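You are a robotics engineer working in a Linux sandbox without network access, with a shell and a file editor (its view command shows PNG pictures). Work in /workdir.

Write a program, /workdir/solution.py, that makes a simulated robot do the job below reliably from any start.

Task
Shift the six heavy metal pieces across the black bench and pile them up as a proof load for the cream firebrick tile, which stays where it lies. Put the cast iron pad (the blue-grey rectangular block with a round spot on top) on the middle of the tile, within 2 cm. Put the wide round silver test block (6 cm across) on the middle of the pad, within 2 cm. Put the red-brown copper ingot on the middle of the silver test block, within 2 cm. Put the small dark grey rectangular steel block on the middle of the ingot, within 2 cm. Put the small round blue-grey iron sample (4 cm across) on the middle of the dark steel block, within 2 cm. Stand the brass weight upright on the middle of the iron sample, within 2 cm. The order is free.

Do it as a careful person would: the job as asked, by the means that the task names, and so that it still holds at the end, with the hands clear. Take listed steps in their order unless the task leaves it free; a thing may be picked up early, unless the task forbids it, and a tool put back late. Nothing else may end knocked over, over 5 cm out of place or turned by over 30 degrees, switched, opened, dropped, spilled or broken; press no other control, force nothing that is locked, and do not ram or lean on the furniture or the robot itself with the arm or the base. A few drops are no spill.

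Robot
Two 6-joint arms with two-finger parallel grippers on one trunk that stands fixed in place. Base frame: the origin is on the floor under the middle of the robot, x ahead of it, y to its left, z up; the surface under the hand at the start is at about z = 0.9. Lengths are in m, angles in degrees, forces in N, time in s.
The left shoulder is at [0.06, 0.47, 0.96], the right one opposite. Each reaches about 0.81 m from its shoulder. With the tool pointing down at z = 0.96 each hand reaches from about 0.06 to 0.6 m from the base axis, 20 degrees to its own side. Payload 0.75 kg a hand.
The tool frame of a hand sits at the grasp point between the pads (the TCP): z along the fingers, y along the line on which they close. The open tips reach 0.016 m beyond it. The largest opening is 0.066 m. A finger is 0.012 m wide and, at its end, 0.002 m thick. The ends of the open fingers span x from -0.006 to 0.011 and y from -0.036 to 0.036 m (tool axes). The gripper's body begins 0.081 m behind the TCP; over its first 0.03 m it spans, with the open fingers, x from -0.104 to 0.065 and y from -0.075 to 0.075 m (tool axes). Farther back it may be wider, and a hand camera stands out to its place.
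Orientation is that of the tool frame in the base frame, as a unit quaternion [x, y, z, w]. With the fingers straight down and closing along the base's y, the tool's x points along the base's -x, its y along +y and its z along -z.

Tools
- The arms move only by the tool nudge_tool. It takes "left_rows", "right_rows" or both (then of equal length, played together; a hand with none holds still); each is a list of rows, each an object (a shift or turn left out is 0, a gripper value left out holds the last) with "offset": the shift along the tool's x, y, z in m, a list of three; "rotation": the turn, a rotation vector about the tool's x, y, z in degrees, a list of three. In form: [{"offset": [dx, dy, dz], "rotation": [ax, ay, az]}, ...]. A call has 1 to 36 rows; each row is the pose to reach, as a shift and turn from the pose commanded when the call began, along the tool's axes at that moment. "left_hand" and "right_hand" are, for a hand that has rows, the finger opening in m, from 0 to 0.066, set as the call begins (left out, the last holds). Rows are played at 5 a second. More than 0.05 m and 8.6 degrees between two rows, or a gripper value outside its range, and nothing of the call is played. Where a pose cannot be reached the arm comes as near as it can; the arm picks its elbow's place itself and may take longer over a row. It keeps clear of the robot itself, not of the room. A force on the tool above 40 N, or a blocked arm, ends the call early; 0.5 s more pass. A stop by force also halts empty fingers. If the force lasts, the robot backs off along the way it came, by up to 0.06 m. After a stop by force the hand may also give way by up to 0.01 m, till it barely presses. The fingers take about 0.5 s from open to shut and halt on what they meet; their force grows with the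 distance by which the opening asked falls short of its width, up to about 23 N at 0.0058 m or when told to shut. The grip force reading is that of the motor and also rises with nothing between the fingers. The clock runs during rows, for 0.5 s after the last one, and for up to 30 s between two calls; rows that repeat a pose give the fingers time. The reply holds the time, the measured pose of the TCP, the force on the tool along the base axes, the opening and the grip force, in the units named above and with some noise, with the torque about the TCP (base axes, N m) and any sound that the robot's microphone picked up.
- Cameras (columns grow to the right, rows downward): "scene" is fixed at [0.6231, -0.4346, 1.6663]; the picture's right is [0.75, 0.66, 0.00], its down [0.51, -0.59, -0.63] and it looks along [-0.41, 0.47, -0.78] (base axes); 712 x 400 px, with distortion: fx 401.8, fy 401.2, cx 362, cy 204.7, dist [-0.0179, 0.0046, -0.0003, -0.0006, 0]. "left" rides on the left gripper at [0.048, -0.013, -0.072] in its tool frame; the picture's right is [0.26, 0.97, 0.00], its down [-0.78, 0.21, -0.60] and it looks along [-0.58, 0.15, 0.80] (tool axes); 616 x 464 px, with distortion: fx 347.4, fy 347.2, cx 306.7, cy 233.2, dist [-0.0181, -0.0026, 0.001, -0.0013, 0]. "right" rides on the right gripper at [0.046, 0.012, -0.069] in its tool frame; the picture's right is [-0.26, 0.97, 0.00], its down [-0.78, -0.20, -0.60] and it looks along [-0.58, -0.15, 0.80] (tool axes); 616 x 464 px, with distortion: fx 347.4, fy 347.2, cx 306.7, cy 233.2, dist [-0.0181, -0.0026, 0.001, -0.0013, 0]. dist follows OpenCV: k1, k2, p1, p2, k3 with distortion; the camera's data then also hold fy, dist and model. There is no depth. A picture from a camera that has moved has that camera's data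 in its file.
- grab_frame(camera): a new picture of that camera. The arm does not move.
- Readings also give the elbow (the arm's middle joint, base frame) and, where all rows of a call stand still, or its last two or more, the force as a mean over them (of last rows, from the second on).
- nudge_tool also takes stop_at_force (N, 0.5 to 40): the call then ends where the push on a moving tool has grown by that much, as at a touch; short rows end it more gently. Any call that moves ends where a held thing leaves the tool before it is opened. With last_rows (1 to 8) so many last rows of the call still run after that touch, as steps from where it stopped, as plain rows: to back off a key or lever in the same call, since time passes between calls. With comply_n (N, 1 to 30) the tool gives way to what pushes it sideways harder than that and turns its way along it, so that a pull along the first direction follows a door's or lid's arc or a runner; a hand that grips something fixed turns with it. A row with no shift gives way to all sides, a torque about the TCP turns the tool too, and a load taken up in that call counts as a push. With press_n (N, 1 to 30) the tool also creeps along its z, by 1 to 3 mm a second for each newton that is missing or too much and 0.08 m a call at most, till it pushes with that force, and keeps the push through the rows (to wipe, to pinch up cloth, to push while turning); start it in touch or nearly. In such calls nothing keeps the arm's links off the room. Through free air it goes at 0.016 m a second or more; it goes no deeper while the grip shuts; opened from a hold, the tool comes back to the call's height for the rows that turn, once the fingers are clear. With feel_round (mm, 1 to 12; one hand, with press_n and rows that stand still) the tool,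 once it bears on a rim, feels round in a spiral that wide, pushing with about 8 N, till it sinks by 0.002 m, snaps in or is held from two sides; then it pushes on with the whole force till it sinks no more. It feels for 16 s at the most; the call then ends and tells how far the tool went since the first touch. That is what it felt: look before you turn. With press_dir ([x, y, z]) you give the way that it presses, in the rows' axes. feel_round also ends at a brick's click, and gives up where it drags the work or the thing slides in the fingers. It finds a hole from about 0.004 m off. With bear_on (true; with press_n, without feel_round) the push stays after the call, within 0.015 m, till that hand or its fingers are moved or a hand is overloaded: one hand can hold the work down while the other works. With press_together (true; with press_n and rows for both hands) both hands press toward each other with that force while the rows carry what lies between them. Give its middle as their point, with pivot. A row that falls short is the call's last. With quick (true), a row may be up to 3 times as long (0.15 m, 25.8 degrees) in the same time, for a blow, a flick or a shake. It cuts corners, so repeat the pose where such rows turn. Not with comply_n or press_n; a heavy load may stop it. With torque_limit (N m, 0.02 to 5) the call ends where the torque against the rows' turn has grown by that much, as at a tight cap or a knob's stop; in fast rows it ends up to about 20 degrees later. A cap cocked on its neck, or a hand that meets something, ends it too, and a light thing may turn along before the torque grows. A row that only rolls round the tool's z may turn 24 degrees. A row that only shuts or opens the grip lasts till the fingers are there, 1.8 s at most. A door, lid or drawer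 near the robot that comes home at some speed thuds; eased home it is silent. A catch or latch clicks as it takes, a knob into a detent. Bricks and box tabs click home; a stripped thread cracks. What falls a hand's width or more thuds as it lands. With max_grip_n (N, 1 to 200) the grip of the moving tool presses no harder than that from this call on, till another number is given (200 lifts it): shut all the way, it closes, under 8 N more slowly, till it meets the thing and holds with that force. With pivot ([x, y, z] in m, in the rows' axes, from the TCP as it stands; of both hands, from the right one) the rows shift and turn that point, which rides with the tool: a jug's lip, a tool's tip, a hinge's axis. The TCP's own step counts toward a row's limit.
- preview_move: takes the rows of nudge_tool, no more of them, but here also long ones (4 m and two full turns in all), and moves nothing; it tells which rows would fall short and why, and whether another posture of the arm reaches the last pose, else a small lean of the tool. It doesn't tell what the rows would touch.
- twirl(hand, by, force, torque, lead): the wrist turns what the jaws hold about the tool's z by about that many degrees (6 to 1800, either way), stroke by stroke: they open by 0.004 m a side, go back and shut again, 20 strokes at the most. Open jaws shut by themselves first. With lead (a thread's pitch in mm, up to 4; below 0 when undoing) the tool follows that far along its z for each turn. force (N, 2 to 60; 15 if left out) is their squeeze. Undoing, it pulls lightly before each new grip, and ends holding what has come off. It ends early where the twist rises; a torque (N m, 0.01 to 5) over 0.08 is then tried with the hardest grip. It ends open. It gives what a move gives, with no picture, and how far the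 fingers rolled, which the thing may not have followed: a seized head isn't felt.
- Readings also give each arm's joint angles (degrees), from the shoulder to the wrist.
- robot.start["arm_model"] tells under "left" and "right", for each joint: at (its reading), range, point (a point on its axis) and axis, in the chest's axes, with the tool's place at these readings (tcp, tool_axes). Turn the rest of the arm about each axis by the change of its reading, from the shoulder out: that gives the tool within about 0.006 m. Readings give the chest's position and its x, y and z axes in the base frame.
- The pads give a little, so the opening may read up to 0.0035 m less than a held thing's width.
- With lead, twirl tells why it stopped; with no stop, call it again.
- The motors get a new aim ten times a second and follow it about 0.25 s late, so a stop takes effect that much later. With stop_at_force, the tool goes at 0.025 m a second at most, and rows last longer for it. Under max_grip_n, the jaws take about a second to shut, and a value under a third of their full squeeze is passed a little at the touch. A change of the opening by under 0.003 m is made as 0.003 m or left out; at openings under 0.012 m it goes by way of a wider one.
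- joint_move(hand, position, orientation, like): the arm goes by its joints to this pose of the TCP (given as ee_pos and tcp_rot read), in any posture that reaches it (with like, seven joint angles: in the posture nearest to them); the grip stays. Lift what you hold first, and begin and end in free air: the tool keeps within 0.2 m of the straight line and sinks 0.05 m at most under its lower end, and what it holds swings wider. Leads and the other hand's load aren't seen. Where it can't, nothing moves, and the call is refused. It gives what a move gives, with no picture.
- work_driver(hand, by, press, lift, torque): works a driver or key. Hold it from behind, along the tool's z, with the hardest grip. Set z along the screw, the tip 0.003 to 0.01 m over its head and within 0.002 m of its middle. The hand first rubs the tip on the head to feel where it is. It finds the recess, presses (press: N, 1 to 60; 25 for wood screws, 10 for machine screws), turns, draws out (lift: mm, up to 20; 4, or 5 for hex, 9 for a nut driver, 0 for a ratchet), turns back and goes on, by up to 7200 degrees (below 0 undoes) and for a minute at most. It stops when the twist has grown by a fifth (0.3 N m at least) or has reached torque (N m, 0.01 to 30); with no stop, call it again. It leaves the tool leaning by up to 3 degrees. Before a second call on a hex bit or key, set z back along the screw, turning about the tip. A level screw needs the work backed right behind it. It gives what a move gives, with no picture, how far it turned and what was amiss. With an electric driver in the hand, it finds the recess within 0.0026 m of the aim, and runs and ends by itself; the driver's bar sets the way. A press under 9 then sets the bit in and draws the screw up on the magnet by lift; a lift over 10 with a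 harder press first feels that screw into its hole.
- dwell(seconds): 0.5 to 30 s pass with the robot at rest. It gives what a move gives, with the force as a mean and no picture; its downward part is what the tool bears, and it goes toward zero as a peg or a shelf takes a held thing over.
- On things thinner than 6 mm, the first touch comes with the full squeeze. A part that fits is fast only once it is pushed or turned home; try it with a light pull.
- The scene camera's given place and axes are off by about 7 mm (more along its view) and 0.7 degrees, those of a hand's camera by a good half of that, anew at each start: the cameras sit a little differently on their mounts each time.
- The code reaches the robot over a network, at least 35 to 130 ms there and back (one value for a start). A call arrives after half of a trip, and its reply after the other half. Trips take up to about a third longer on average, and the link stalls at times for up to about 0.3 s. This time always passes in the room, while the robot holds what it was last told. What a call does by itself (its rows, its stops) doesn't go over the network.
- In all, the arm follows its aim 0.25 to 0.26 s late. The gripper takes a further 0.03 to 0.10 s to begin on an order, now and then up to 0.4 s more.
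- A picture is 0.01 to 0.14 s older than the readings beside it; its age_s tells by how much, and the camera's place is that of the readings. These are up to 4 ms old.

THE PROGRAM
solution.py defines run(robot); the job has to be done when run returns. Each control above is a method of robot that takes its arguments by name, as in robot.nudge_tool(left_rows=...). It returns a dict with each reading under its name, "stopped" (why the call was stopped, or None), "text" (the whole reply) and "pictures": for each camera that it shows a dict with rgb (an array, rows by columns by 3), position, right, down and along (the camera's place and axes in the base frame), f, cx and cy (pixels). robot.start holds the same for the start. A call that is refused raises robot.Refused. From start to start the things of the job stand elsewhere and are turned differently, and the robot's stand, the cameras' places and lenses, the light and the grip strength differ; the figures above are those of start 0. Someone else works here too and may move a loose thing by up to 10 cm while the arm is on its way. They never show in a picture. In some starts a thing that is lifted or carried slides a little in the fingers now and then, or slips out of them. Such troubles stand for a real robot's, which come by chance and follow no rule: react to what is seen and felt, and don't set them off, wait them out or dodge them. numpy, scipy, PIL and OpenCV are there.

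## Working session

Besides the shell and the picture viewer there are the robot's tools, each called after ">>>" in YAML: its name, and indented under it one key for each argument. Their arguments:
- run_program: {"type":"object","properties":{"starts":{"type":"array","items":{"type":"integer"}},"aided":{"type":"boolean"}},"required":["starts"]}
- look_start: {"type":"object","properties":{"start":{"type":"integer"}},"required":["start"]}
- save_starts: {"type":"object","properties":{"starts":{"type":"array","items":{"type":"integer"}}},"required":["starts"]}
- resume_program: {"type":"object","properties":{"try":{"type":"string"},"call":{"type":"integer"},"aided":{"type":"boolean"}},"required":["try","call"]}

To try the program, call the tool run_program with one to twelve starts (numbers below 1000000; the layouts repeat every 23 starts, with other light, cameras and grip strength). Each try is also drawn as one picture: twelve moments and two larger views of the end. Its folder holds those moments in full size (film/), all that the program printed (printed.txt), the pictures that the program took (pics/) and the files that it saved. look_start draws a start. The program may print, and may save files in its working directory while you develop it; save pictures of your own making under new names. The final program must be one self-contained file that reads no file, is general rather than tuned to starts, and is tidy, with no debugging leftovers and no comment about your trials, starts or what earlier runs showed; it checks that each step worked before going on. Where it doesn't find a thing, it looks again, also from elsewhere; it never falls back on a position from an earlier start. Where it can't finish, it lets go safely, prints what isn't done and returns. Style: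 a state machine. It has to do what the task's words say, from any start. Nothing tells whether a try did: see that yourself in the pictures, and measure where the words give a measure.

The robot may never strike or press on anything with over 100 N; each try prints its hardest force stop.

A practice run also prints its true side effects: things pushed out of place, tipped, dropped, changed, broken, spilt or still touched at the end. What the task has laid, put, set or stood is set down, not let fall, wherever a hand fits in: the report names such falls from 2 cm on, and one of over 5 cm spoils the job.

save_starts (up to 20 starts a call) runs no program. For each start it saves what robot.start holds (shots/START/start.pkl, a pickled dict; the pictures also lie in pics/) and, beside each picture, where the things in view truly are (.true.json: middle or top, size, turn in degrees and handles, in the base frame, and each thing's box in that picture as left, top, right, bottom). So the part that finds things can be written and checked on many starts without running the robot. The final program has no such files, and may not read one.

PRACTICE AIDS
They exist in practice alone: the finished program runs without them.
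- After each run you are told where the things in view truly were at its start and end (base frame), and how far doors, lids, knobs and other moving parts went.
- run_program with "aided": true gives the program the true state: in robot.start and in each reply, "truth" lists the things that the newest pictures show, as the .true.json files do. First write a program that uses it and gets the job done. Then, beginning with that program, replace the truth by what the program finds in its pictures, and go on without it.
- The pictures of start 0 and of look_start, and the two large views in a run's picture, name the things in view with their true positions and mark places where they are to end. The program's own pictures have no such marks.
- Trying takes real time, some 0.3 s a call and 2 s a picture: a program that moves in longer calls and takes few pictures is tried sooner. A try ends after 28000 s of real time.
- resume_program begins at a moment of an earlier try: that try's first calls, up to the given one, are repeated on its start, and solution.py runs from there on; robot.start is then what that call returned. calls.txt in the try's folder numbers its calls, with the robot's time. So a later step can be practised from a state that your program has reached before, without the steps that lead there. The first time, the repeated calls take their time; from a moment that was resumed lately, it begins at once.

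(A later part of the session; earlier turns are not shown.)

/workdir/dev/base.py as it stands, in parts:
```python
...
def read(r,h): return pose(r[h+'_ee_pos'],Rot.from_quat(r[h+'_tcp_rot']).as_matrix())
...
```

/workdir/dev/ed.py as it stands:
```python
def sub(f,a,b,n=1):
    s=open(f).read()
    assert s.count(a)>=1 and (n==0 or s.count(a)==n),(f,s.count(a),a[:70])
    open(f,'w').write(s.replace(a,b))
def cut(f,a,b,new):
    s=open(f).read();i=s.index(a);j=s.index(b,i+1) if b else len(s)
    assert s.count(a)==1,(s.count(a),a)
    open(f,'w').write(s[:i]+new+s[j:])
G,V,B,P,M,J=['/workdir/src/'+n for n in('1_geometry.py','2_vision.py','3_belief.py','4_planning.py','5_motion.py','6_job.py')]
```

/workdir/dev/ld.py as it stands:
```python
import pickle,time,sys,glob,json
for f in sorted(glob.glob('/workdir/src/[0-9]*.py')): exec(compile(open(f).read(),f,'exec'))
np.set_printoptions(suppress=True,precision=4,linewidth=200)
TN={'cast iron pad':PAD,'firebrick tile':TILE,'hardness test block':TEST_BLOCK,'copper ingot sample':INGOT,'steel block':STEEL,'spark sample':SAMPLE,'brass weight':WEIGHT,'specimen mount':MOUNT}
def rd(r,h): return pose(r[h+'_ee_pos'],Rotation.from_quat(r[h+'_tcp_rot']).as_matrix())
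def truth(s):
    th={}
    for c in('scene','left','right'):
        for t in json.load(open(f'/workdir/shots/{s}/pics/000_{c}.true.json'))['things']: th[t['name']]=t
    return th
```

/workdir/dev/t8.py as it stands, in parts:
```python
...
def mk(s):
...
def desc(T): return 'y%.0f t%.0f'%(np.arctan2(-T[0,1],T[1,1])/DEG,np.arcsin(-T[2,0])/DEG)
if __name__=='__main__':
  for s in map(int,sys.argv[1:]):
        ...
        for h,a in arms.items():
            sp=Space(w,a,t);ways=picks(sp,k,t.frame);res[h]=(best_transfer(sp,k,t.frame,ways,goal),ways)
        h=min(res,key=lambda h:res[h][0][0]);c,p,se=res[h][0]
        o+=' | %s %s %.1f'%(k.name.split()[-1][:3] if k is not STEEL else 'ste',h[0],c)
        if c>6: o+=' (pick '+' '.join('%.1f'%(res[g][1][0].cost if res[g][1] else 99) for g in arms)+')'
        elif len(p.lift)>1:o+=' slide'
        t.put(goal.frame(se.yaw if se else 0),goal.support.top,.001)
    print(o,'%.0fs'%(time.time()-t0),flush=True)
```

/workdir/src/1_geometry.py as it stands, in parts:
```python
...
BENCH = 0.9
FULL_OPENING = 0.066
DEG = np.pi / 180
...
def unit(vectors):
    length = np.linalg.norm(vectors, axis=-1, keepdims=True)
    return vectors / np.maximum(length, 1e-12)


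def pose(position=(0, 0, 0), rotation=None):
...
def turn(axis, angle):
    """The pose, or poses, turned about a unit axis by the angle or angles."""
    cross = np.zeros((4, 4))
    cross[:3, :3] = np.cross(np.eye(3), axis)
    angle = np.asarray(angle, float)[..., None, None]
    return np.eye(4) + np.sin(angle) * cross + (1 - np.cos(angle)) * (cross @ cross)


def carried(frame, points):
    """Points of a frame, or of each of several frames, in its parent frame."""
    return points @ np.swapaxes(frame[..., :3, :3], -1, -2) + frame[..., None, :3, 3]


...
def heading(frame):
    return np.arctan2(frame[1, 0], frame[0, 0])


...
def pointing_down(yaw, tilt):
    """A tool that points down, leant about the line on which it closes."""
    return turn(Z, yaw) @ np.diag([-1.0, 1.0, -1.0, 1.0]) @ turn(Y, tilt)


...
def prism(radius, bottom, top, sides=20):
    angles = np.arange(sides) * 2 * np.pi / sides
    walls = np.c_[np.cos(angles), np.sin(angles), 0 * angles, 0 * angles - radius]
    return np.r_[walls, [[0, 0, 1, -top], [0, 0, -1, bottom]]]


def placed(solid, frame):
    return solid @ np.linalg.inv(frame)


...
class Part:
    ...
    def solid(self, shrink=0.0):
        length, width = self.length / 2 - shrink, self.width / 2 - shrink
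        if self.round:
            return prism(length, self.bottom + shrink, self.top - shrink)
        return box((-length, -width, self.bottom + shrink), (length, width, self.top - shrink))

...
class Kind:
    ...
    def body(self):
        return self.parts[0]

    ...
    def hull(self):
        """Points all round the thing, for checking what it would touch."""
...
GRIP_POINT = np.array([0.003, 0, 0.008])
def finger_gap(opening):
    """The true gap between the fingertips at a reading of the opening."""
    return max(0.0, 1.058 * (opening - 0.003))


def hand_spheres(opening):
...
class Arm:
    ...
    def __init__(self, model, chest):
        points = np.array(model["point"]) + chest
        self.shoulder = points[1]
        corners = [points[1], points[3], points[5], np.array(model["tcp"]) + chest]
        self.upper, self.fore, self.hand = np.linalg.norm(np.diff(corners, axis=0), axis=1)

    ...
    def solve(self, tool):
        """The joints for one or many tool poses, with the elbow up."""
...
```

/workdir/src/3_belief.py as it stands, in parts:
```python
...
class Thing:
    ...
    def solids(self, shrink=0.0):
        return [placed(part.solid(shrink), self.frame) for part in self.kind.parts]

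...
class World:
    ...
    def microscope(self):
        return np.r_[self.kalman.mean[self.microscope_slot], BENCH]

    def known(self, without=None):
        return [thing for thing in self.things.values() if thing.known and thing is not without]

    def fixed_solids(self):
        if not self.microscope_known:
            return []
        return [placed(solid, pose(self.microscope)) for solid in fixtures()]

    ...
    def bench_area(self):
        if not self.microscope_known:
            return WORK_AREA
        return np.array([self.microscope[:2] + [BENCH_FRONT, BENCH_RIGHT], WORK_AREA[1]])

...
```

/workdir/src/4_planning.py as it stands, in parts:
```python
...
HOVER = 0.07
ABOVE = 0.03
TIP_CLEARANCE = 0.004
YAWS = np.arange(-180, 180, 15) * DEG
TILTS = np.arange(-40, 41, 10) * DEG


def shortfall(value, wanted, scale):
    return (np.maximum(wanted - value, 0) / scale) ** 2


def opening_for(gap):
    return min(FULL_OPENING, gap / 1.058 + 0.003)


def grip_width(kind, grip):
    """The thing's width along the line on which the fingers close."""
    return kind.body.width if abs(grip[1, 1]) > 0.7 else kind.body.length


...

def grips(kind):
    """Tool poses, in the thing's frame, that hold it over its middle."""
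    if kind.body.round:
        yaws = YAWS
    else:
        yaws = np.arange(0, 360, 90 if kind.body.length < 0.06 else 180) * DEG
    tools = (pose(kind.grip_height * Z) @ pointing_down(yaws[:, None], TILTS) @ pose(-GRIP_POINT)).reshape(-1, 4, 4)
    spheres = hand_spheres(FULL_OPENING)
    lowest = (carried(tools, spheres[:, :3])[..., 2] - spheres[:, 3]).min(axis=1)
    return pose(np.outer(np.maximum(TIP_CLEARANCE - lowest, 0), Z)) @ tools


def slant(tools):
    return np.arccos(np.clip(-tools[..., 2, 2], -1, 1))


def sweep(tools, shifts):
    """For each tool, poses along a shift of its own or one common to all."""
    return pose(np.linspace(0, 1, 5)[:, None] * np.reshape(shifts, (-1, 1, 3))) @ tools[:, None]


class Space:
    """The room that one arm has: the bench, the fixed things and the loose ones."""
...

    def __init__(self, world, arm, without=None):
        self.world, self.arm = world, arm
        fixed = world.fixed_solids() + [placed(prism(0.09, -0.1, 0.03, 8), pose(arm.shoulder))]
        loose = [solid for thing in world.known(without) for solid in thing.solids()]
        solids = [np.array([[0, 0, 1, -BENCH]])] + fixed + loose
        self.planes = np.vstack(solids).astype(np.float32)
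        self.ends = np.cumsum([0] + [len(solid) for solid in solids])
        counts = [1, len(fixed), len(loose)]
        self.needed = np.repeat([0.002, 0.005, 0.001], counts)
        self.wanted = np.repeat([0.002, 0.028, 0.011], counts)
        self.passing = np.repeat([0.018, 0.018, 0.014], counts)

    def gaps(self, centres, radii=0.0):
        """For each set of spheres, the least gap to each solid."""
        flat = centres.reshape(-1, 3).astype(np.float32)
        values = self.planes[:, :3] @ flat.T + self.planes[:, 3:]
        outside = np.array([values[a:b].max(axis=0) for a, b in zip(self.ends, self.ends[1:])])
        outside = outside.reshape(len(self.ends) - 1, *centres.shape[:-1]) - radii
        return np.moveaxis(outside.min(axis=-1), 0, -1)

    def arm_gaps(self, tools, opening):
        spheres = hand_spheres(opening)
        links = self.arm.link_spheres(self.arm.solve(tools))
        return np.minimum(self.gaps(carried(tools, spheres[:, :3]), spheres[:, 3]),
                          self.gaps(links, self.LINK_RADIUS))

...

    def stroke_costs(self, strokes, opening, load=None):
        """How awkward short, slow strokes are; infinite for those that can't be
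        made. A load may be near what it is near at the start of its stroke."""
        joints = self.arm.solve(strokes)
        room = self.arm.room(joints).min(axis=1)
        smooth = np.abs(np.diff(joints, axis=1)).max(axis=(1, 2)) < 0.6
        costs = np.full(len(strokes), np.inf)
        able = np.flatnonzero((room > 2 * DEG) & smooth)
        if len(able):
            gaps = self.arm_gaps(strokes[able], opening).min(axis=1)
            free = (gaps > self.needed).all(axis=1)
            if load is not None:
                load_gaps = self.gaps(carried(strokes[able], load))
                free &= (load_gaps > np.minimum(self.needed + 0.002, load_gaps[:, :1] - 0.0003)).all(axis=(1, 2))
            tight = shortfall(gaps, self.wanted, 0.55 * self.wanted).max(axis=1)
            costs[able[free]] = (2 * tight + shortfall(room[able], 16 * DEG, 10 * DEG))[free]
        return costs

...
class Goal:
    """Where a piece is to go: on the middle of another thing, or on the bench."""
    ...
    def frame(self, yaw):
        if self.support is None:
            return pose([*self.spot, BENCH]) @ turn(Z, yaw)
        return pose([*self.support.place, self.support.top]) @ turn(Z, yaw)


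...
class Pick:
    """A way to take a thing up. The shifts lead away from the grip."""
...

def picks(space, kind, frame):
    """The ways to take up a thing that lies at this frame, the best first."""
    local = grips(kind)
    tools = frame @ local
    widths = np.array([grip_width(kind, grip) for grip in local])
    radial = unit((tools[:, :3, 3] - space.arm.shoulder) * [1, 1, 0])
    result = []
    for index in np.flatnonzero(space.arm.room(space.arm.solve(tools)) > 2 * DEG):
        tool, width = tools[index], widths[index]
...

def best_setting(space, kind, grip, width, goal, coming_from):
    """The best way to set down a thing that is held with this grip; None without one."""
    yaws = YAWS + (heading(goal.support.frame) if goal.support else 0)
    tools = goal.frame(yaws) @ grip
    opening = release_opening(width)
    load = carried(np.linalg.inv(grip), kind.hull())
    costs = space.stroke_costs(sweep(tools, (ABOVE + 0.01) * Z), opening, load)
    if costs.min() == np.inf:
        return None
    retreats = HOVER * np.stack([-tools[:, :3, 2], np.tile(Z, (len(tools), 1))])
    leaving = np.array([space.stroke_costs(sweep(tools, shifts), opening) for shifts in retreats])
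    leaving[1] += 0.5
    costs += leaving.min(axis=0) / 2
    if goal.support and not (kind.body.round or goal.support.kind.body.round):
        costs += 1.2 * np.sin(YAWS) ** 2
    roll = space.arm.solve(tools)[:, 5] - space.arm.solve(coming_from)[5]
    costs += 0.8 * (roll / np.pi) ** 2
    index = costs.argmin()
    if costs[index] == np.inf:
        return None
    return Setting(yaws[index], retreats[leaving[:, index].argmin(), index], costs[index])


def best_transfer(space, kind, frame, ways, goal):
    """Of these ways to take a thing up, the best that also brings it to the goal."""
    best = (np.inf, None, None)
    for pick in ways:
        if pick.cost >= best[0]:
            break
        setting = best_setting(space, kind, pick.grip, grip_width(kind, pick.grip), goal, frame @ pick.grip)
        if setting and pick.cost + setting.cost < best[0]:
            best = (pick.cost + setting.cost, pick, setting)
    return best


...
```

```bash
cd /workdir && cat dev/tab.txt | head -60; cat dev/base.py; ls runs; python - <<'E'
import cv2,numpy as np
ims=[]
for s in (2,11,12,17,20,22):
    im=cv2.imread(f'shots/{s}/pics/000_scene.png')
    c=cv2.resize(im[60:330,180:560],None,fx=1.4,fy=1.4,interpolation=cv2.INTER_CUBIC)
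    cv2.putText(c,str(s),(5,25),0,.8,(0,255,255),2);ims.append(c)
cv2.imwrite('dev/m1.png',np.vstack([np.hstack(ims[:3]),np.hstack(ims[3:])]))
E
```

```text
--- 0 scene [ 0.6231 -0.4346  1.6663] [-0.4106  0.4726 -0.7798] 401.8 (400, 712, 3) L [0.2657, 0.1173, 1.1105] R [0.2761, -0.0897, 1.1103] chest [-0.0001, 0.0001, 0.9602]
    cast iron pad [0.412, -0.193, 0.91] [0.07, 0.05, 0.02] -90.0 [0.9, 0.92]
    firebrick tile [0.321, -0.069, 0.916] [0.114, 0.076, 0.032] -81.0 [0.9, 0.932]
    hardness test block [0.303, 0.068, 0.907] [0.06, 0.06, 0.015] 17.0 [0.9, 0.915]
    copper ingot sample [0.505, -0.175, 0.911] [0.08, 0.036, 0.022] -90.0 [0.9, 0.922]
    steel block [0.293, 0.151, 0.912] [0.05, 0.036, 0.025] 116.0 [0.9, 0.925]
    spark sample [0.294, 0.227, 0.909] [0.042, 0.042, 0.018] -76.0 [0.9, 0.918]
    brass weight [0.579, -0.095, 0.929] [0.041, 0.041, 0.059] -21.0 [0.9, 0.959]
    specimen mount [0.32, 0.295, 0.91] [0.038, 0.038, 0.02] -110.0 [0.9, 0.92]
   other: [('metallurgical microscope photo button', [0.384, 0.098, 0.946]), ('microscope lamp knob', [0.379, 0.16, 0.94]), ('metallurgical microscope power switch', [0.385, 0.05, 0.941]), ('focus knob', [0.46, 0.01, 0.948]), ('objective turret', [0.617, 0.108, 1.017]), ('specimen dryer heat switch', [0.455, 0.42, 0.943]), ('dishes drawer', [0.515, 0.07, 0.764]), ('specimen dryer power switch', [0.455, 0.47, 0.943])]
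--- 1 scene [-0.2339  1.0308  2.3271] [ 0.335  -0.6023 -0.7245] 532.1 (400, 712, 3) L [0.3966, 0.4707, 1.1082] R [0.2903, -0.2037, 1.1109] chest [0.0, -0.0, 0.9598]
    cast iron pad [0.322, -0.255, 0.91] [0.07, 0.05, 0.02] -90.0 [0.9, 0.92]
    firebrick tile [0.319, -0.117, 0.916] [0.114, 0.076, 0.032] -141.0 [0.9, 0.932]
    hardness test block [0.3, 0.028, 0.907] [0.06, 0.06, 0.015] -4.0 [0.9, 0.915]
    copper ingot sample [0.517, -0.296, 0.911] [0.08, 0.036, 0.022] -90.0 [0.9, 0.922]
    steel block [0.329, 0.109, 0.912] [0.05, 0.036, 0.025] 179.0 [0.9, 0.925]
    spark sample [0.356, 0.17, 0.909] [0.042, 0.042, 0.018] 108.0 [0.9, 0.918]
    brass weight [0.487, -0.185, 0.929] [0.041, 0.041, 0.059] 72.0 [0.9, 0.959]
   other: [('specimen dryer power switch', [0.455, 0.42, 0.943]), ('ultrasonic bath power switch', [0.444, 0.547, 0.945]), ('ultrasonic bath start button', [0.444, 0.588, 0.952]), ('specimen dryer heat switch', [0.455, 0.37, 0.943]), ('dryer fan', [0.55, 0.38, 0.982]), ('bath timer knob', [0.438, 0.645, 0.943]), ('metallurgical microscope power switch', [0.385, 0.0, 0.941]), ('microscope lamp knob', [0.379, 0.11, 0.94]), ('objective turret', [0.617, 0.058, 1.017])]
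--- 2 scene [ 0.5178 -0.5957  1.6689] [-0.1978  0.6154 -0.763 ] 422.3 (400, 712, 3) L [0.2805, 0.0749, 1.1094] R [0.2967, -0.1927, 1.1116] chest [-0.0001, 0.0, 0.9601]
    cast iron pad [0.349, -0.271, 0.91] [0.07, 0.05, 0.02] -90.0 [0.9, 0.92]
    firebrick tile [0.336, -0.125, 0.916] [0.114, 0.076, 0.032] -37.0 [0.9, 0.932]
    hardness test block [0.356, 0.0, 0.907] [0.06, 0.06, 0.015] -90.0 [0.9, 0.915]
    copper ingot sample [0.475, -0.282, 0.911] [0.08, 0.036, 0.022] -90.0 [0.9, 0.922]
    steel block [0.356, 0.149, 0.912] [0.05, 0.036, 0.025] 96.0 [0.9, 0.925]
    spark sample [0.297, 0.168, 0.909] [0.042, 0.042, 0.018] -175.0 [0.9, 0.918]
    brass weight [0.576, -0.257, 0.929] [0.041, 0.041, 0.059] 86.0 [0.9, 0.959]
    specimen mount [0.361, 0.23, 0.91] [0.038, 0.038, 0.02] -110.0 [0.9, 0.92]
   other: [('metallurgical microscope photo button', [0.384, 0.098, 0.946]), ('metallurgical microscope power switch', [0.385, 0.05, 0.941]), ('microscope lamp knob', [0.379, 0.16, 0.94]), ('focus knob', [0.46, 0.01, 0.948]), ('objective turret', [0.617, 0.108, 1.017]), ('dishes drawer', [0.515, 0.07, 0.764]), ('specimen dryer heat switch', [0.455, 0.42, 0.943])]
--- 3 scene [-0.1084 -0.7485  1.8229] [ 0.3589  0.4706 -0.8061] 509.5 (400, 712, 3) L [0.2738, 0.0969, 1.1097] R [0.3031, -0.7437, 1.0973] chest [0.0001, -0.0001, 0.9601]
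    cast iron pad [0.448, -0.244, 0.91] [0.07, 0.05, 0.02] -90.0 [0.9, 0.92]
    firebrick tile [0.328, -0.115, 0.916] [0.114, 0.076, 0.032] -40.0 [0.9, 0.932]
    hardness test block [0.344, 0.0, 0.907] [0.06, 0.06, 0.015] -90.0 [0.9, 0.915]
    copper ingot sample [0.441, -0.148, 0.911] [0.08, 0.036, 0.022] -90.0 [0.9, 0.922]
    steel block [0.336, 0.092, 0.912] [0.05, 0.036, 0.025] 179.0 [0.9, 0.925]
    spark sample [0.289, 0.152, 0.909] [0.042, 0.042, 0.018] 3.0 [0.9, 0.918]
    brass weight [0.531, -0.18, 0.929] [0.041, 0.041, 0.059] -92.0 [0.9, 0.959]
    specimen mount [0.349, 0.23, 0.91] [0.038, 0.038, 0.02] -110.0 [0.9, 0.92]
   other: [('metallurgical microscope photo button', [0.385, 0.098, 0.946]), ('metallurgical microscope power switch', [0.385, 0.05, 0.941]), ('microscope lamp knob', [0.379, 0.16, 0.94]), ('focus knob', [0.46, 0.01, 0.948]), ('objective turret', [0.617, 0.108, 1.017]), ('specimen dryer heat switch', [0.455, 0.42, 0.943]), ('dishes drawer', [0.515, 0.07, 0.764])]
--- 4 scene [0.4231 0.787  1.8859] [-0.0783 -0.6832 -0.726 ] 532.1 (400, 712, 3) L [0.2617, 0.1252, 1.1107] R [0.2625, -0.1243, 1.1105] chest [0.0001, 0.0002, 0.96]
    cast iron pad [0.379, -0.245, 0.91] [0.07, 0.05, 0.02] -90.0 [0.9, 0.92]
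    firebrick tile [0.355, -0.089, 0.916] [0.114, 0.076, 0.032] 27.0 [0.9, 0.932]
    hardness test block [0.336, 0.025, 0.907] [0.06, 0.06, 0.015] 75.0 [0.9, 0.915]
    copper ingot sample [0.455, -0.224, 0.911] [0.08, 0.036, 0.022] -90.0 [0.9, 0.922]
    steel block [0.308, 0.109, 0.912] [0.05, 0.036, 0.025] 6.0 [0.9, 0.925]
    spark sample [0.321, 0.212, 0.909] [0.042, 0.042, 0.018] -44.0 [0.9, 0.918]
    brass weight [0.537, -0.108, 0.929] [0.041, 0.041, 0.059] -118.0 [0.9, 0.959]
    specimen mount [0.354, 0.28, 0.91] [0.038, 0.038, 0.02] -110.0 [0.9, 0.92]
   other: [('metallurgical microscope photo button', [0.385, 0.148, 0.946]), ('metallurgical microscope power switch', [0.385, 0.1, 0.941]), ('microscope lamp knob', [0.379, 0.21, 0.94]), ('focus knob', [0.46, 0.06, 0.948]), ('objective turret', [0.617, 0.158, 1.017]), ('dishes drawer', [0.515, 0.12, 0.764])]
--- 5 scene [ 0.3989 -1.0035  1.6791] [-0.0284  0.8315 -0.5548] 532.1 (400, 712, 3) L [0.277, 0.0875, 1.1095] R [0.3103, -0.1712, 1.111] chest [0.0002, 0.0, 0.9599]
    cast iron pad [0.389, -0.239, 0.91] [0.07, 0.05, 0.02] -90.0 [0.9, 0.92]
    firebrick tile [0.406, -0.114, 0.916] [0.114, 0.076, 0.032] -97.0 [0.9, 0.932]
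    hardness test block [0.394, 0.002, 0.907] [0.06, 0.06, 0.015] -179.0 [0.9, 0.915]
    copper ingot sample [0.521, -0.193, 0.911] [0.08, 0.036, 0.022] -90.0 [0.9, 0.922]
    steel block [0.353, 0.11, 0.912] [0.05, 0.036, 0.025] -80.0 [0.9, 0.925]
    spark sample [0.386, 0.194, 0.909] [0.042, 0.042, 0.018] 76.0 [0.9, 0.918]
    brass weight [0.605, -0.156, 0.929] [0.041, 0.041, 0.059] 139.0 [0.9, 0.959]
    specimen mount [0.37, 0.258, 0.91] [0.038, 0.038, 0.02] -110.0 [0.9, 0.92]
   other: [('microscope lamp knob', [0.429, 0.11, 0.94]), ('metallurgical microscope photo button', [0.434, 0.048, 0.946]), ('metallurgical microscope power switch', [0.435, 0.0, 0.941]), ('focus knob', [0.51, -0.04, 0.948]), ('objective turret', [0.667, 0.058, 1.017]), ('specimen dryer power switch', [0.505, 0.42, 0.943])]
--- 6 scene [ 0.6683 -0.5012  1.6584] [-0.4197  0.4927 -0.7623] 411.5 (400, 712, 3) L [0.2786, 0.0812, 1.1096] R [0.2995, -0.19, 1.1109] chest [-0.0001, -0.0001, 0.9603]
import numpy as np, pickle, time, os, sys, cv2
from scipy.spatial.transform import Rotation as Rot
def pose(p,R):
    T=np.eye(4);T[:3,:3]=R;T[:3,3]=p;return T
def down(yaw,tilt=0,roll=0):
    return Rot.from_euler('z',yaw,degrees=True).as_matrix()@np.diag([-1.,1,-1])@Rot.from_euler('YX',[tilt,roll],degrees=True).as_matrix()
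def read(r,h): return pose(r[h+'_ee_pos'],Rot.from_quat(r[h+'_tcp_rot']).as_matrix())
class Kin:
    def __init__(s,start,h):
        m=start['arm_model'][h]; k=[0,1,3,4,5,6]; c=np.array(start['chest position'])
        s.at=np.radians(np.array(m['at'])[k]); s.ax=np.array(m['axis'])[k]; s.ax/=np.linalg.norm(s.ax,axis=1)[:,None]
        s.pt=np.array(m['point'])[k]+c; s.rng=np.radians(np.array(m['range'])[k])
        s.T0=pose(np.array(m['tcp'])+c,Rot.from_matrix(np.array(m['tool_axes']).T).as_matrix())
    def fk(s,q,full=False):
        T=np.eye(4);A=[];P=[];Ts=[]
        for a,p,d in zip(s.ax,s.pt,q-s.at):
            A.append(T[:3,:3]@a);P.append(T[:3,:3]@p+T[:3,3])
            R=cv2.Rodrigues(a*d)[0];T=T@pose(p-R@p,R);Ts.append(T)
        T=T@s.T0
        if not full: return T
        A=np.array(A);P=np.array(P)
        return T,np.vstack([np.cross(A,T[:3,3]-P).T,A.T]),A,P
    def ik(s,T,q0):
        q=q0.copy()
        for i in range(60):
            F,J,_,_=s.fk(q,True)
            e=np.r_[T[:3,3]-F[:3,3],cv2.Rodrigues(T[:3,:3]@F[:3,:3].T)[0].ravel()]
            if np.abs(e).max()<2e-4: return q
            d=np.linalg.solve(J.T@J+1e-5*np.eye(6),J.T@e); q=np.clip(q+d*min(1,0.4/np.abs(d).max()),s.rng[:,0],s.rng[:,1])
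        return None
def joints(r,h): return np.radians(np.array(r[h+'_joint angles'])[[0,1,3,4,5,6]])
class Bot:
    def __init__(s,robot):
        s.r=robot; s.last=robot.start; s.log=[('start',robot.start)]
        s.cmd={h:read(robot.start,h) for h in('left','right')}
        s.kin={h:Kin(robot.start,h) for h in s.cmd}
    def go(s,h,T,grip=None,step=0.03,hold=0,**k):
        A=s.cmd[h]; D=np.linalg.inv(A)@T; rv=Rot.from_matrix(D[:3,:3]).as_rotvec(degrees=True)
        n=int(max(1,np.ceil(np.linalg.norm(D[:3,3])/step),np.ceil(np.linalg.norm(rv)/8)))
        n=min(n,36-hold)
        rows=[{'offset':list(map(float,D[:3,3]*min(i,n)/n)),'rotation':list(map(float,rv*min(i,n)/n))} for i in range(1,n+1+hold)]
        k[h+'_rows']=rows
        if grip is not None:k[h+'_hand']=grip
        r=s.r.nudge_tool(**k); s.cmd[h]=T; s.last=r; s.log.append(('move',h,T,r))
        if r['stopped'] or any('short' in x for x in r): print('STOP',r['stopped'],[l for l in r['text'].split('\n') if 'short' in l])
        return r
    def shot(s,c):
        r=s.r.grab_frame(camera=c); s.log.append(('pic',c,r,s.last,dict(s.cmd))); return r
    def save(s): pickle.dump(s.log,open('log.pkl','wb'))
003_start0
004_start0
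004_start4
004_start6
005_start4
006_start4
007_start4
```

View /workdir/dev/m1.png

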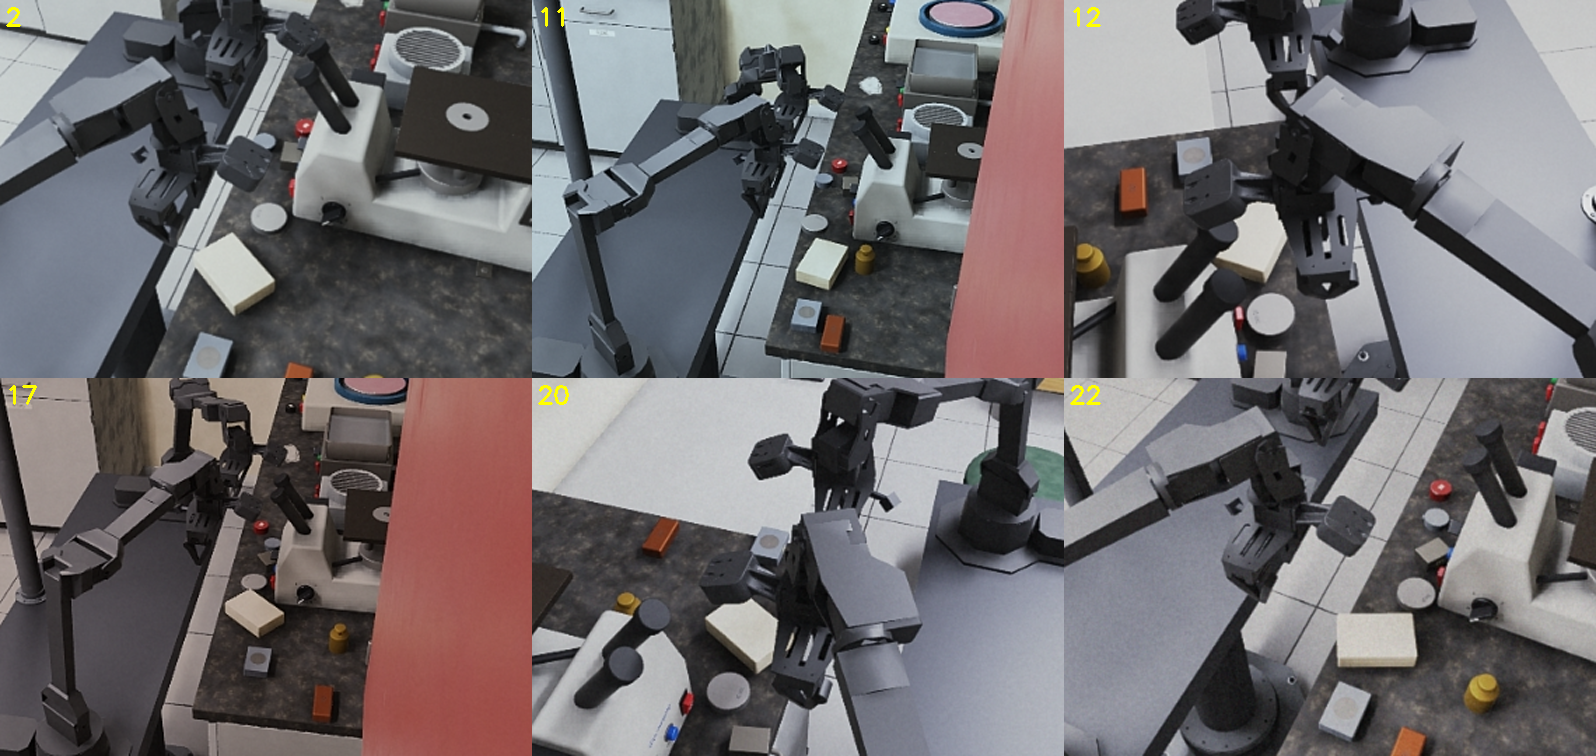

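```bash
cd /workdir && cat > dev/t9.py <<'E'
exec(open('dev/t8.py').read().split("if __name__")[0])
names=['bench','head','eyeR','eyeL','knob','b1','b2','stage','cam','blue','red','focus','dryer','mon','base']
def diag(s,kind,top=4):
    st,w,arms=mk(s)
    for sup,k in zip(PILE,PILE[1:]):
        if k is kind: break
        w.things[k].put(Goal(w.things[sup]).frame(heading(w.things[sup].frame)),w.things[sup].top,.001)
    t=w.things[kind]
    print(s,kind.name,'rel',t.place-w.microscope[:2],'abs',t.place,'yaw %.0f'%(heading(t.frame)/DEG),'others',[(x.kind.name[:4],np.round(x.place-t.place,3)) for x in w.known(t) if np.linalg.norm(x.place-t.place)<.1])
    nm=names+[x.kind.name[:5] for x in w.known(t) for _ in x.kind.parts]
    for h,a in arms.items():
        sp=Space(w,a,t);tools=t.frame@grips(kind);out=[]
        for T,g in zip(tools,grips(kind)):
            op=opening_for(grip_width(kind,g)+.008)
            S=sweep(T[None],-HOVER*T[:3,2])
            room=a.room(a.solve(S)).min()/DEG
            gp=sp.arm_gaps(S,op).min(axis=1)[0]-sp.needed
            out.append((min(gp[1:].min(),(room-2)/1000),desc(T),'room %.0f'%room,nm[1+gp[1:].argmin()],'%.1f'%(1000*gp[1:].min())))
        out.sort(reverse=True)
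        print('  ',h,[o[1:] for o in out[:top]])
for s in (2,11,12,17,22,16): diag(s,STEEL)
diag(20,INGOT)
E
python dev/t9.py
```

```text
2 steel block rel [-0.034  0.039] abs [0.356 0.149] yaw 96 others [('iron', array([-0.059,  0.019])), ('spec', array([0.005, 0.081]))]
   left [('y-174 t-30', 'room 41', 'knob', '4.8'), ('y6 t40', 'room 41', 'knob', '4.2'), ('y-174 t-40', 'room 40', 'iron ', '2.4'), ('y-174 t-20', 'room 44', 'knob', '1.4')]
   right [('y96 t-40', 'room -21', 'head', '-19.1'), ('y96 t-30', 'room -21', 'head', '-21.4'), ('y6 t40', 'room -21', 'knob', '4.2'), ('y6 t30', 'room -21', 'eyeL', '-0.2')]
11 steel block rel [-0.03   0.095] abs [0.41  0.155] yaw -82 others [('iron', array([-0.068,  0.015])), ('spec', array([-0.04 ,  0.086]))]
   left [('y-172 t-40', 'room 38', 'knob', '-4.8'), ('y8 t40', 'room 39', 'knob', '-5.6'), ('y-172 t-30', 'room 40', 'knob', '-8.1'), ('y8 t30', 'room 41', 'knob', '-9.0')]
   right [('y98 t-40', 'room -21', 'cam', '-13.9'), ('y98 t-30', 'room -21', 'cam', '-15.9'), ('y98 t-20', 'room -21', 'cam', '-18.2'), ('y98 t-10', 'room -21', 'cam', '-20.5')]
12 steel block rel [-0.034  0.005] abs [0.356 0.215] yaw 77 others [('iron', array([-0.063,  0.041]))]
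   left [('y167 t-40', 'room 18', 'knob', '-4.0'), ('y-13 t40', 'room 19', 'knob', '-4.8'), ('y167 t-30', 'room 23', 'knob', '-7.3'), ('y-13 t30', 'room 24', 'knob', '-8.1')]
   right [('y167 t-40', 'room -21', 'knob', '-4.0'), ('y167 t-30', 'room -21', 'knob', '-7.3'), ('y167 t-20', 'room -21', 'knob', '-11.2'), ('y167 t-10', 'room -21', 'knob', '-16.6')]
17 steel block rel [-0.033  0.056] abs [0.357 0.116] yaw 125 others [('iron', array([0.002, 0.076]))]
   left [('y-145 t-30', 'room 33', 'blue', '-1.5'), ('y125 t-40', 'room 2', 'head', '-1.8'), ('y35 t40', 'room 30', 'blue', '-2.7'), ('y-55 t40', 'room 3', 'head', '-2.7')]
   right [('y-145 t-30', 'room 12', 'blue', '-1.5'), ('y35 t40', 'room 22', 'blue', '-2.7'), ('y-145 t-40', 'room 23', 'blue', '-3.6'), ('y35 t30', 'room 9', 'eyeL', '-5.9')]
22 steel block rel [-0.036  0.002] abs [0.454 0.112] yaw 56 others [('iron', array([-0.019,  0.08 ]))]
   left [('y-124 t-30', 'room -7', 'blue', '-12.3'), ('y56 t30', 'room -7', 'blue', '-13.3'), ('y146 t-40', 'room 8', 'knob', '-14.1'), ('y-34 t30', 'room 24', 'knob', '-15.0')]
   right [('y56 t40', 'room 10', 'blue', '-9.5'), ('y-124 t-40', 'room -12', 'blue', '-8.3'), ('y56 t30', 'room -21', 'blue', '-13.3'), ('y56 t20', 'room -21', 'eyeL', '-20.4')]
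16 steel block rel [-0.038  0.057] abs [0.352 0.167] yaw 162 others []
   left [('y-18 t40', 'room 19', 'knob', '9.8'), ('y162 t-40', 'room 18', 'knob', '8.3'), ('y162 t-30', 'room 24', 'knob', '7.7'), ('y-18 t30', 'room 25', 'eyeL', '6.3')]
   right [('y162 t-40', 'room -21', 'knob', '8.3'), ('y162 t-30', 'room -21', 'knob', '7.7'), ('y162 t-20', 'room -21', 'head', '5.6'), ('y162 t-10', 'room -21', 'head', '-11.3')]
20 copper ingot rel [ 0.175 -0.366] abs [ 0.615 -0.206] yaw -90 others []
   left [('y90 t40', 'room -21', 'base', '14.6'), ('y90 t30', 'room -21', 'base', '14.4'), ('y90 t20', 'room -21', 'base', '14.2'), ('y90 t10', 'room -21', 'base', '14.1')]
   right [('y-90 t-40', 'room 9', 'base', '-0.8'), ('y90 t40', 'room 8', 'base', '-0.9'), ('y-90 t-30', 'room -5', 'base', '-0.4'), ('y90 t30', 'room -9', 'base', '0.4')]
```

```bash
cd /workdir && python - <<'E'
exec(open('dev/ed.py').read())
sub(P,"""        fixed = world.fixed_solids() + [placed(prism(0.09, -0.1, 0.03, 8), pose(arm.shoulder))]
        loose = [solid for thing in world.known(without) for solid in thing.solids()]
""","""        fixed = world.fixed_solids()
        loose = [solid for thing in world.known(*without) for solid in thing.solids()]
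""")
sub(P,"def __init__(self, world, arm, without=None):","def __init__(self, world, arm, *without):")
sub(B,"""    def known(self, without=None):
        return [thing for thing in self.things.values() if thing.known and thing is not without]""","""    def known(self, *without):
        return [thing for thing in self.things.values() if thing.known and thing not in without]""")
sub(P,"TILTS = np.arange(-40, 41, 10) * DEG\n","TILTS = np.arange(-60, 61, 10) * DEG\n")
cut(P,"def grips(kind):","def slant",'''def grips(kind):
    """Tool poses, in the thing's frame, that hold it; a block also off its middle."""
    if kind.body.round:
        yaws, tilts, offsets = YAWS, TILTS[1:-1], [0]
    else:
        yaws = np.arange(0, 360, 90 if kind.body.length < 0.06 else 180) * DEG
        tilts, offsets = TILTS, [0, -0.006, 0.006, -0.011, 0.011]
    points = pose(np.outer(offsets, X) + kind.grip_height * Z)
    tools = turn(Z, yaws[:, None, None]) @ points[:, None] @ pointing_down(0, tilts) @ pose(-GRIP_POINT)
    tools = tools.reshape(-1, 4, 4)
    spheres = hand_spheres(FULL_OPENING)
    lowest = (carried(tools, spheres[:, :3])[..., 2] - spheres[:, 3]).min(axis=1)
    return pose(np.outer(np.maximum(TIP_CLEARANCE - lowest, 0), Z)) @ tools


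''')
cut(P,"def picks(space","def best_setting",'''def best_lift(space, kind, frame, grip, way):
    """The cost and the shifts of the best way to raise a gripped thing. From
    under something it is first slid out along the bench."""
    tool, opening = frame @ grip, opening_for(grip_width(kind, grip))
    load = carried(np.linalg.inv(grip), kind.hull())
    rises = ABOVE * np.array([Z, way / way[2]])
    costs = space.stroke_costs(sweep(np.array([tool] * 2), rises), opening, load) / 4 + [0, 0.2]
    if costs.min() < np.inf or frame[2, 3] > BENCH + 0.005:
        return costs.min(), (rises[costs.argmin()],)
    slides = np.array([length * turn(Z, angle * DEG)[:3, 0]
                       for length in (0.016, 0.024, 0.034, 0.046) for angle in range(105, 256, 25)])
    slides = slides[frame[0, 3] + slides[:, 0] > space.world.bench_area()[0, 0] + 0.03]
    costs = np.maximum(space.stroke_costs(sweep(np.array([tool] * len(slides)), slides), opening, load),
                       space.stroke_costs(sweep(pose(slides) @ tool, ABOVE * Z), opening, load, True))
    costs = costs / 4 + 1 + 30 * np.linalg.norm(slides, axis=1)
    return costs.min(), (slides[costs.argmin()], ABOVE * Z)


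def picks(space, kind, frame):
    """Yields the ways to take up a thing that lies at this frame, roughly the best first."""
    local = grips(kind)
    local = local[space.arm.room(space.arm.solve(frame @ local)) > 2 * DEG]
    tools = frame @ local
    widths = np.array([grip_width(kind, grip) for grip in local])
    radial = unit((tools[:, :3, 3] - space.arm.shoulder) * [1, 1, 0])
    unsteady = 1 + 2 * (tools[:, :3, 1] * radial).sum(1) ** 2
    lean = (slant(tools) / (30 * DEG)) ** 2
    off_middle = np.linalg.norm(carried(local, GRIP_POINT[None])[:, 0, :2], axis=1)
    costs = np.full(len(tools), np.inf)
    openings, ways = np.zeros(len(tools)), np.zeros((len(tools), 3))
    for width in set(widths):
        these = np.flatnonzero(widths == width)
        for opening in sorted({opening_for(width + 2 * side) for side in (0.009, 0.006, 0.004)}):
            narrow = shortfall((finger_gap(opening) - width) / 2, 0.009, 0.005) * unsteady[these]
            for upward in (0, 0.5, 1):
                way = unit(upward * Z - (1 - upward) * tools[these, :3, 2])
                cost = space.stroke_costs(sweep(tools[these], HOVER * way), opening)
                cost += narrow + 2 * upward ** 2 * lean[these]
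                better = cost < costs[these]
                costs[these[better]], openings[these[better]], ways[these[better]] = (
                    cost[better], opening, way[better])
    costs += lean + (off_middle * kind.mass / 0.0018) ** 2
    for index in np.argsort(costs)[:np.isfinite(costs).sum()]:
        extra, lift = best_lift(space, kind, frame, local[index], ways[index])
        if extra < np.inf:
            yield Pick(local[index], openings[index], HOVER * ways[index], lift, costs[index] + extra)


''')
sub(P,'''    def stroke_costs(self, strokes, opening, load=None):
        """How awkward short, slow strokes are; infinite for those that can't be
        made. A load may be near what it is near at the start of its stroke."""''','''    def stroke_costs(self, strokes, opening, load=None, strict=False):
        """How awkward short, slow strokes are; infinite for those that can't be made.
        Unless strict, a load may stay as near to a thing as it is at the start."""''')
sub(P,'''                free &= (load_gaps > np.minimum(self.needed + 0.002, load_gaps[:, :1] - 0.0003)).all(axis=(1, 2))
''','''                least = np.minimum(self.needed + 0.002, load_gaps[:, :1] - 0.0003)
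                if strict:
                    least[..., 1:] = self.needed[1:] + 0.002
                free &= (load_gaps > least).all(axis=(1, 2))
''')
sub(P,"        if pick.cost >= best[0]:","        if pick.cost >= best[0] + 1:")
sub(P,"radii=0.0):","radii=0.0):")
s=open('dev/t8.py').read()
s=s.replace("ways=picks(sp,k,t.frame);","ways=list(picks(sp,k,t.frame));").replace("        elif len(p.lift)>1:o+=' slide'\n","        if p and c>3: o+=' t%.0f o%.0f'%(slant(p.grip)/DEG,1000*np.linalg.norm(carried(p.grip,GRIP_POINT[None])[0,:2]))\n        if p and len(p.lift)>1:o+=' slide'\n").replace("res[g][1][0].cost","min(x.cost for x in res[g][1])")
open('dev/t8.py','w').write(s)
E
python dev/t8.py $(seq 0 22); python - <<'E'
import json
for t in json.load(open('/workdir/shots/2/pics/000_scene.true.json'))['things']:
    if 'micro' in t['name']: print(t)
E
```

```text
 0 | pad r 2.8 | blo r 3.0 t20 o0 | ing r 2.8 | ste l 1.8 | sam l 1.1 | wei r 1.0 3s
 1 | pad r 3.4 t50 o0 | blo r 2.6 | ing r 2.8 | ste l 2.6 | sam l 3.6 t40 o0 | wei r 0.1 4s
 2 | pad r 2.8 | blo r 4.5 t30 o0 | ing r 2.8 | ste l 8.6 (pick 6.4 99.0) t40 o0 slide | sam r 1.8 | wei r 0.1 4s
 3 | pad r 2.8 | blo r 3.2 t20 o0 | ing r 2.8 | ste l 3.3 t50 o0 | sam r 1.6 | wei r 0.1 3s
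 4 | pad r 4.2 t0 o0 | blo r 2.6 | ing r 2.8 | ste l 2.7 | sam l 1.9 | wei r 0.4 3s
 5 | pad r 2.8 | blo l 7.8 (pick 5.3 6.5) t50 o0 | ing r 2.8 | ste r 2.9 | sam l 3.4 t50 o0 | wei r 1.0 2s
 6 | pad r 2.8 | blo r 3.9 t20 o0 | ing r 2.8 | ste l 4.8 t40 o0 | sam r 2.8 | wei r 0.6 2s
 7 | pad r 3.0 | blo l 5.3 t30 o0 | ing r 2.8 | ste l 2.1 | sam l 1.6 | wei r 0.2 3s
 8 | pad r 3.0 t50 o0 | blo r 2.3 | ing r 2.8 | ste r 3.8 t50 o0 | sam r 7.7 (pick 7.6 7.6) t40 o0 slide | wei r 0.0 4s
{'name': 'metallurgical microscope photo button', 'centre': [0.384, 0.098, 0.946], 'handles': [[0.38, 0.098, 0.946]], 'moves': 'slides', 'axis': [1.0, 0.0, 0.0], 'now': -0.0, 'shut_open': [0.0, 0.004]}
{'name': 'metallurgical microscope power switch', 'centre': [0.385, 0.05, 0.941], 'handles': [[0.38, 0.05, 0.94]], 'moves': 'turns', 'axis': [0.0, 1.0, 0.0], 'pivot': [0.39, 0.05, 0.942], 'now': -0.0, 'shut_open': [0.0, 24.0], 'box': [386, 188, 391, 201]}
{'name': 'microscope lamp knob', 'centre': [0.379, 0.16, 0.94], 'handles': [[0.373, 0.16, 0.94]], 'moves': 'turns', 'axis': [1.0, 0.0, 0.0], 'pivot': [0.39, 0.16, 0.94], 'now': 0.0, 'shut_open': [0.0, 120.0], 'box': [392, 158, 401, 168]}Traceback (most recent call last):
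  File "/workdir/dev/t8.py", line 22, in <module>
    sp=Space(w,a,t);ways=list(picks(sp,k,t.frame));res[h]=(best_transfer(sp,k,t.frame,ways,goal),ways)
                         ~~~~^^^^^^^^^^^^^^^^^^^^^
  File "/workdir/src/4_planning.py", line 266, in picks
    extra, lift = best_lift(space, kind, frame, local[index], ways[index])
                  ~~~~~~~~~^^^^^^^^^^^^^^^^^^^^^^^^^^^^^^^^^^^^^^^^^^^^^^^
  File "/workdir/src/4_planning.py", line 235, in best_lift
    costs = np.maximum(space.stroke_costs(sweep(np.array([tool] * len(slides)), slides), opening, load),
                                          ~~~~~^^^^^^^^^^^^^^^^^^^^^^^^^^^^^^^^^^^^^^^^
  File "/workdir/src/4_planning.py", line 50, in sweep
    return pose(np.linspace(0, 1, 5)[:, None] * np.reshape(shifts, (-1, 1, 3))) @ tools[:, None]
           ~~~~~~~~~~~~~~~~~~~~~~~~~~~~~~~~~~~~~~~~~~~~~~~~~~~~~~~~~~~~~~~~~~~~~^~~~~~~~~~~~~~~~
ValueError: matmul: Input operand 1 has a mismatch in its core dimension 0, with gufunc signature (n?,k),(k,m?)->(n?,m?) (size 0 is different from 4)
```

```bash
cd /workdir && python - <<'E'
exec(open('dev/ed.py').read())
sub(P,"""    slides = slides[frame[0, 3] + slides[:, 0] > space.world.bench_area()[0, 0] + 0.03]
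""","")
sub(P,"""    costs = costs / 4 + 1 + 30 * np.linalg.norm(slides, axis=1)
""","""    costs = costs / 4 + 1 + 30 * np.linalg.norm(slides, axis=1)
    costs[frame[0, 3] + slides[:, 0] < space.world.bench_area()[0, 0] + 0.03] = np.inf
""")
sub(P,"""        self.passing = np.repeat([0.018, 0.018, 0.014], counts)
""","""        self.passing = np.repeat([0.018, 0.018, 0.014], counts)
        self.tops = np.array([solid[solid[:, 2] > 0.99, 3].max(initial=-9) for solid in solids]) * -1
""")
sub(P,"""            gaps = self.arm_gaps(strokes[able], opening).min(axis=1)
""","""            gaps = self.arm_gaps(strokes[able], opening).min(axis=1)
            below = strokes[able, :1, 2, 3] > self.tops + 0.012
""")
sub(P,"tight = shortfall(gaps, self.wanted, 0.55 * self.wanted).max(axis=1)","tight = (shortfall(gaps, self.wanted, 0.55 * self.wanted) * ~below).max(axis=1)")
E
sed -n '/^class Space/,/def exposure/p' src/4_planning.py | head -50 >/dev/null; python dev/t8.py $(seq 0 22)
```

```text
 0 | pad r 0.0 | blo r 2.1 | ing r 0.1 | ste l 1.0 | sam l 1.1 | wei r 1.0 2s
 1 | pad r 0.3 | blo r 2.0 | ing r 0.0 | ste l 2.0 | sam l 3.5 t40 o0 | wei r 0.1 3s
 2 | pad r 0.1 | blo r 3.8 t30 o0 | ing r 0.0 | ste l 8.5 (pick 6.4 99.0) t40 o0 slide | sam r 1.8 | wei r 0.1 3s
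 3 | pad r 0.1 | blo r 2.4 | ing r 0.1 | ste l 3.5 t50 o0 | sam r 1.3 | wei r 0.1 3s
 4 | pad r 0.2 | blo r 2.0 | ing r 0.0 | ste l 2.1 | sam l 1.9 | wei r 0.4 2s
 5 | pad r 0.2 | blo r 6.5 (pick 5.3 6.5) t30 o0 | ing r 0.1 | ste r 2.9 | sam l 3.4 t50 o0 | wei r 1.0 2s
 6 | pad r 0.0 | blo r 3.3 t20 o0 | ing r 0.0 | ste l 4.6 t40 o0 | sam r 2.8 | wei r 0.6 2s
 7 | pad r 0.1 | blo l 4.8 t30 o0 | ing r 0.5 | ste l 1.1 | sam l 1.3 | wei r 0.2 2s
 8 | pad r 0.1 | blo r 1.6 | ing r 0.0 | ste r 3.4 t20 o0 | sam r 7.6 (pick 7.6 7.6) t40 o0 slide | wei r 0.0 4s
 9 | pad r 0.2 | blo r 1.7 | ing r 0.0 | ste l 2.0 | sam r 1.0 | wei r 0.4 3s
10 | pad r 0.9 | blo r 2.3 | ing r 0.1 | ste r 3.6 t30 o0 | sam r 2.5 | wei r 0.4 2s
11 | pad r 4.1 t60 o0 | blo r 1.9 | ing r 0.0 | ste l 13.4 (pick 12.3 99.0) t60 o11 | sam r 2.1 | wei r 1.3 2s
12 | pad r 0.6 | blo l 6.9 (pick 6.6 11.6) t20 o0 slide | ing r 0.4 | ste l 12.0 (pick 12.0 99.0) t50 o6 slide | sam l 0.4 | wei r 2.8 2s
13 | pad r 0.5 | blo l 4.0 t20 o0 | ing r 0.1 | ste l 4.3 t30 o6 | sam l 1.1 | wei r 0.4 2s
14 | pad r 4.0 t60 o0 | blo l 3.0 | ing r 0.0 | ste l 3.6 t20 o0 | sam l 2.2 | wei r 0.6 2s
15 | pad r 0.1 | blo r 2.3 | ing r 0.0 | ste l 2.4 | sam l 3.0 t40 o0 | wei r 0.7 2s
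16 | pad r 2.5 | blo l 8.1 (pick 8.1 12.4) t30 o0 slide | ing r 0.1 | ste l 5.4 t30 o0 slide | sam l 1.0 | wei r 1.0 2s
17 | pad r 0.9 | blo l 5.9 t50 o0 | ing r 0.1 | ste r 11.2 (pick 11.2 11.2) t60 o6 slide | sam l 3.5 t50 o0 | wei r 0.4 2s
18 | pad r 4.4 t60 o0 | blo r 1.6 | ing r 0.0 | ste r 1.1 | sam r 1.0 | wei r 0.1 3s
19 | pad r 0.1 | blo r 4.3 t20 o0 | ing r 0.0 | ste r 2.5 | sam l 1.7 | wei r 0.1 2s
20 | pad r 0.4 | blo r 2.8 | ing r 2.4 | ste l 2.2 | sam l 2.1 | wei r 1.8 2s
21 | pad r 0.5 | blo r 2.1 | ing r 1.0 | ste l 6.1 (pick 4.9 99.0) t50 o0 | sam l 9.5 (pick 4.1 99.0) t50 o0 slide | wei r 1.8 1s
22 | pad r 0.3 | blo l 8.3 (pick 7.2 8.3) t40 o0 slide | ing r 0.1 | ste l inf (pick 99.0 99.0) | sam l 3.9 t50 o0 | wei r 1.0 1s
```

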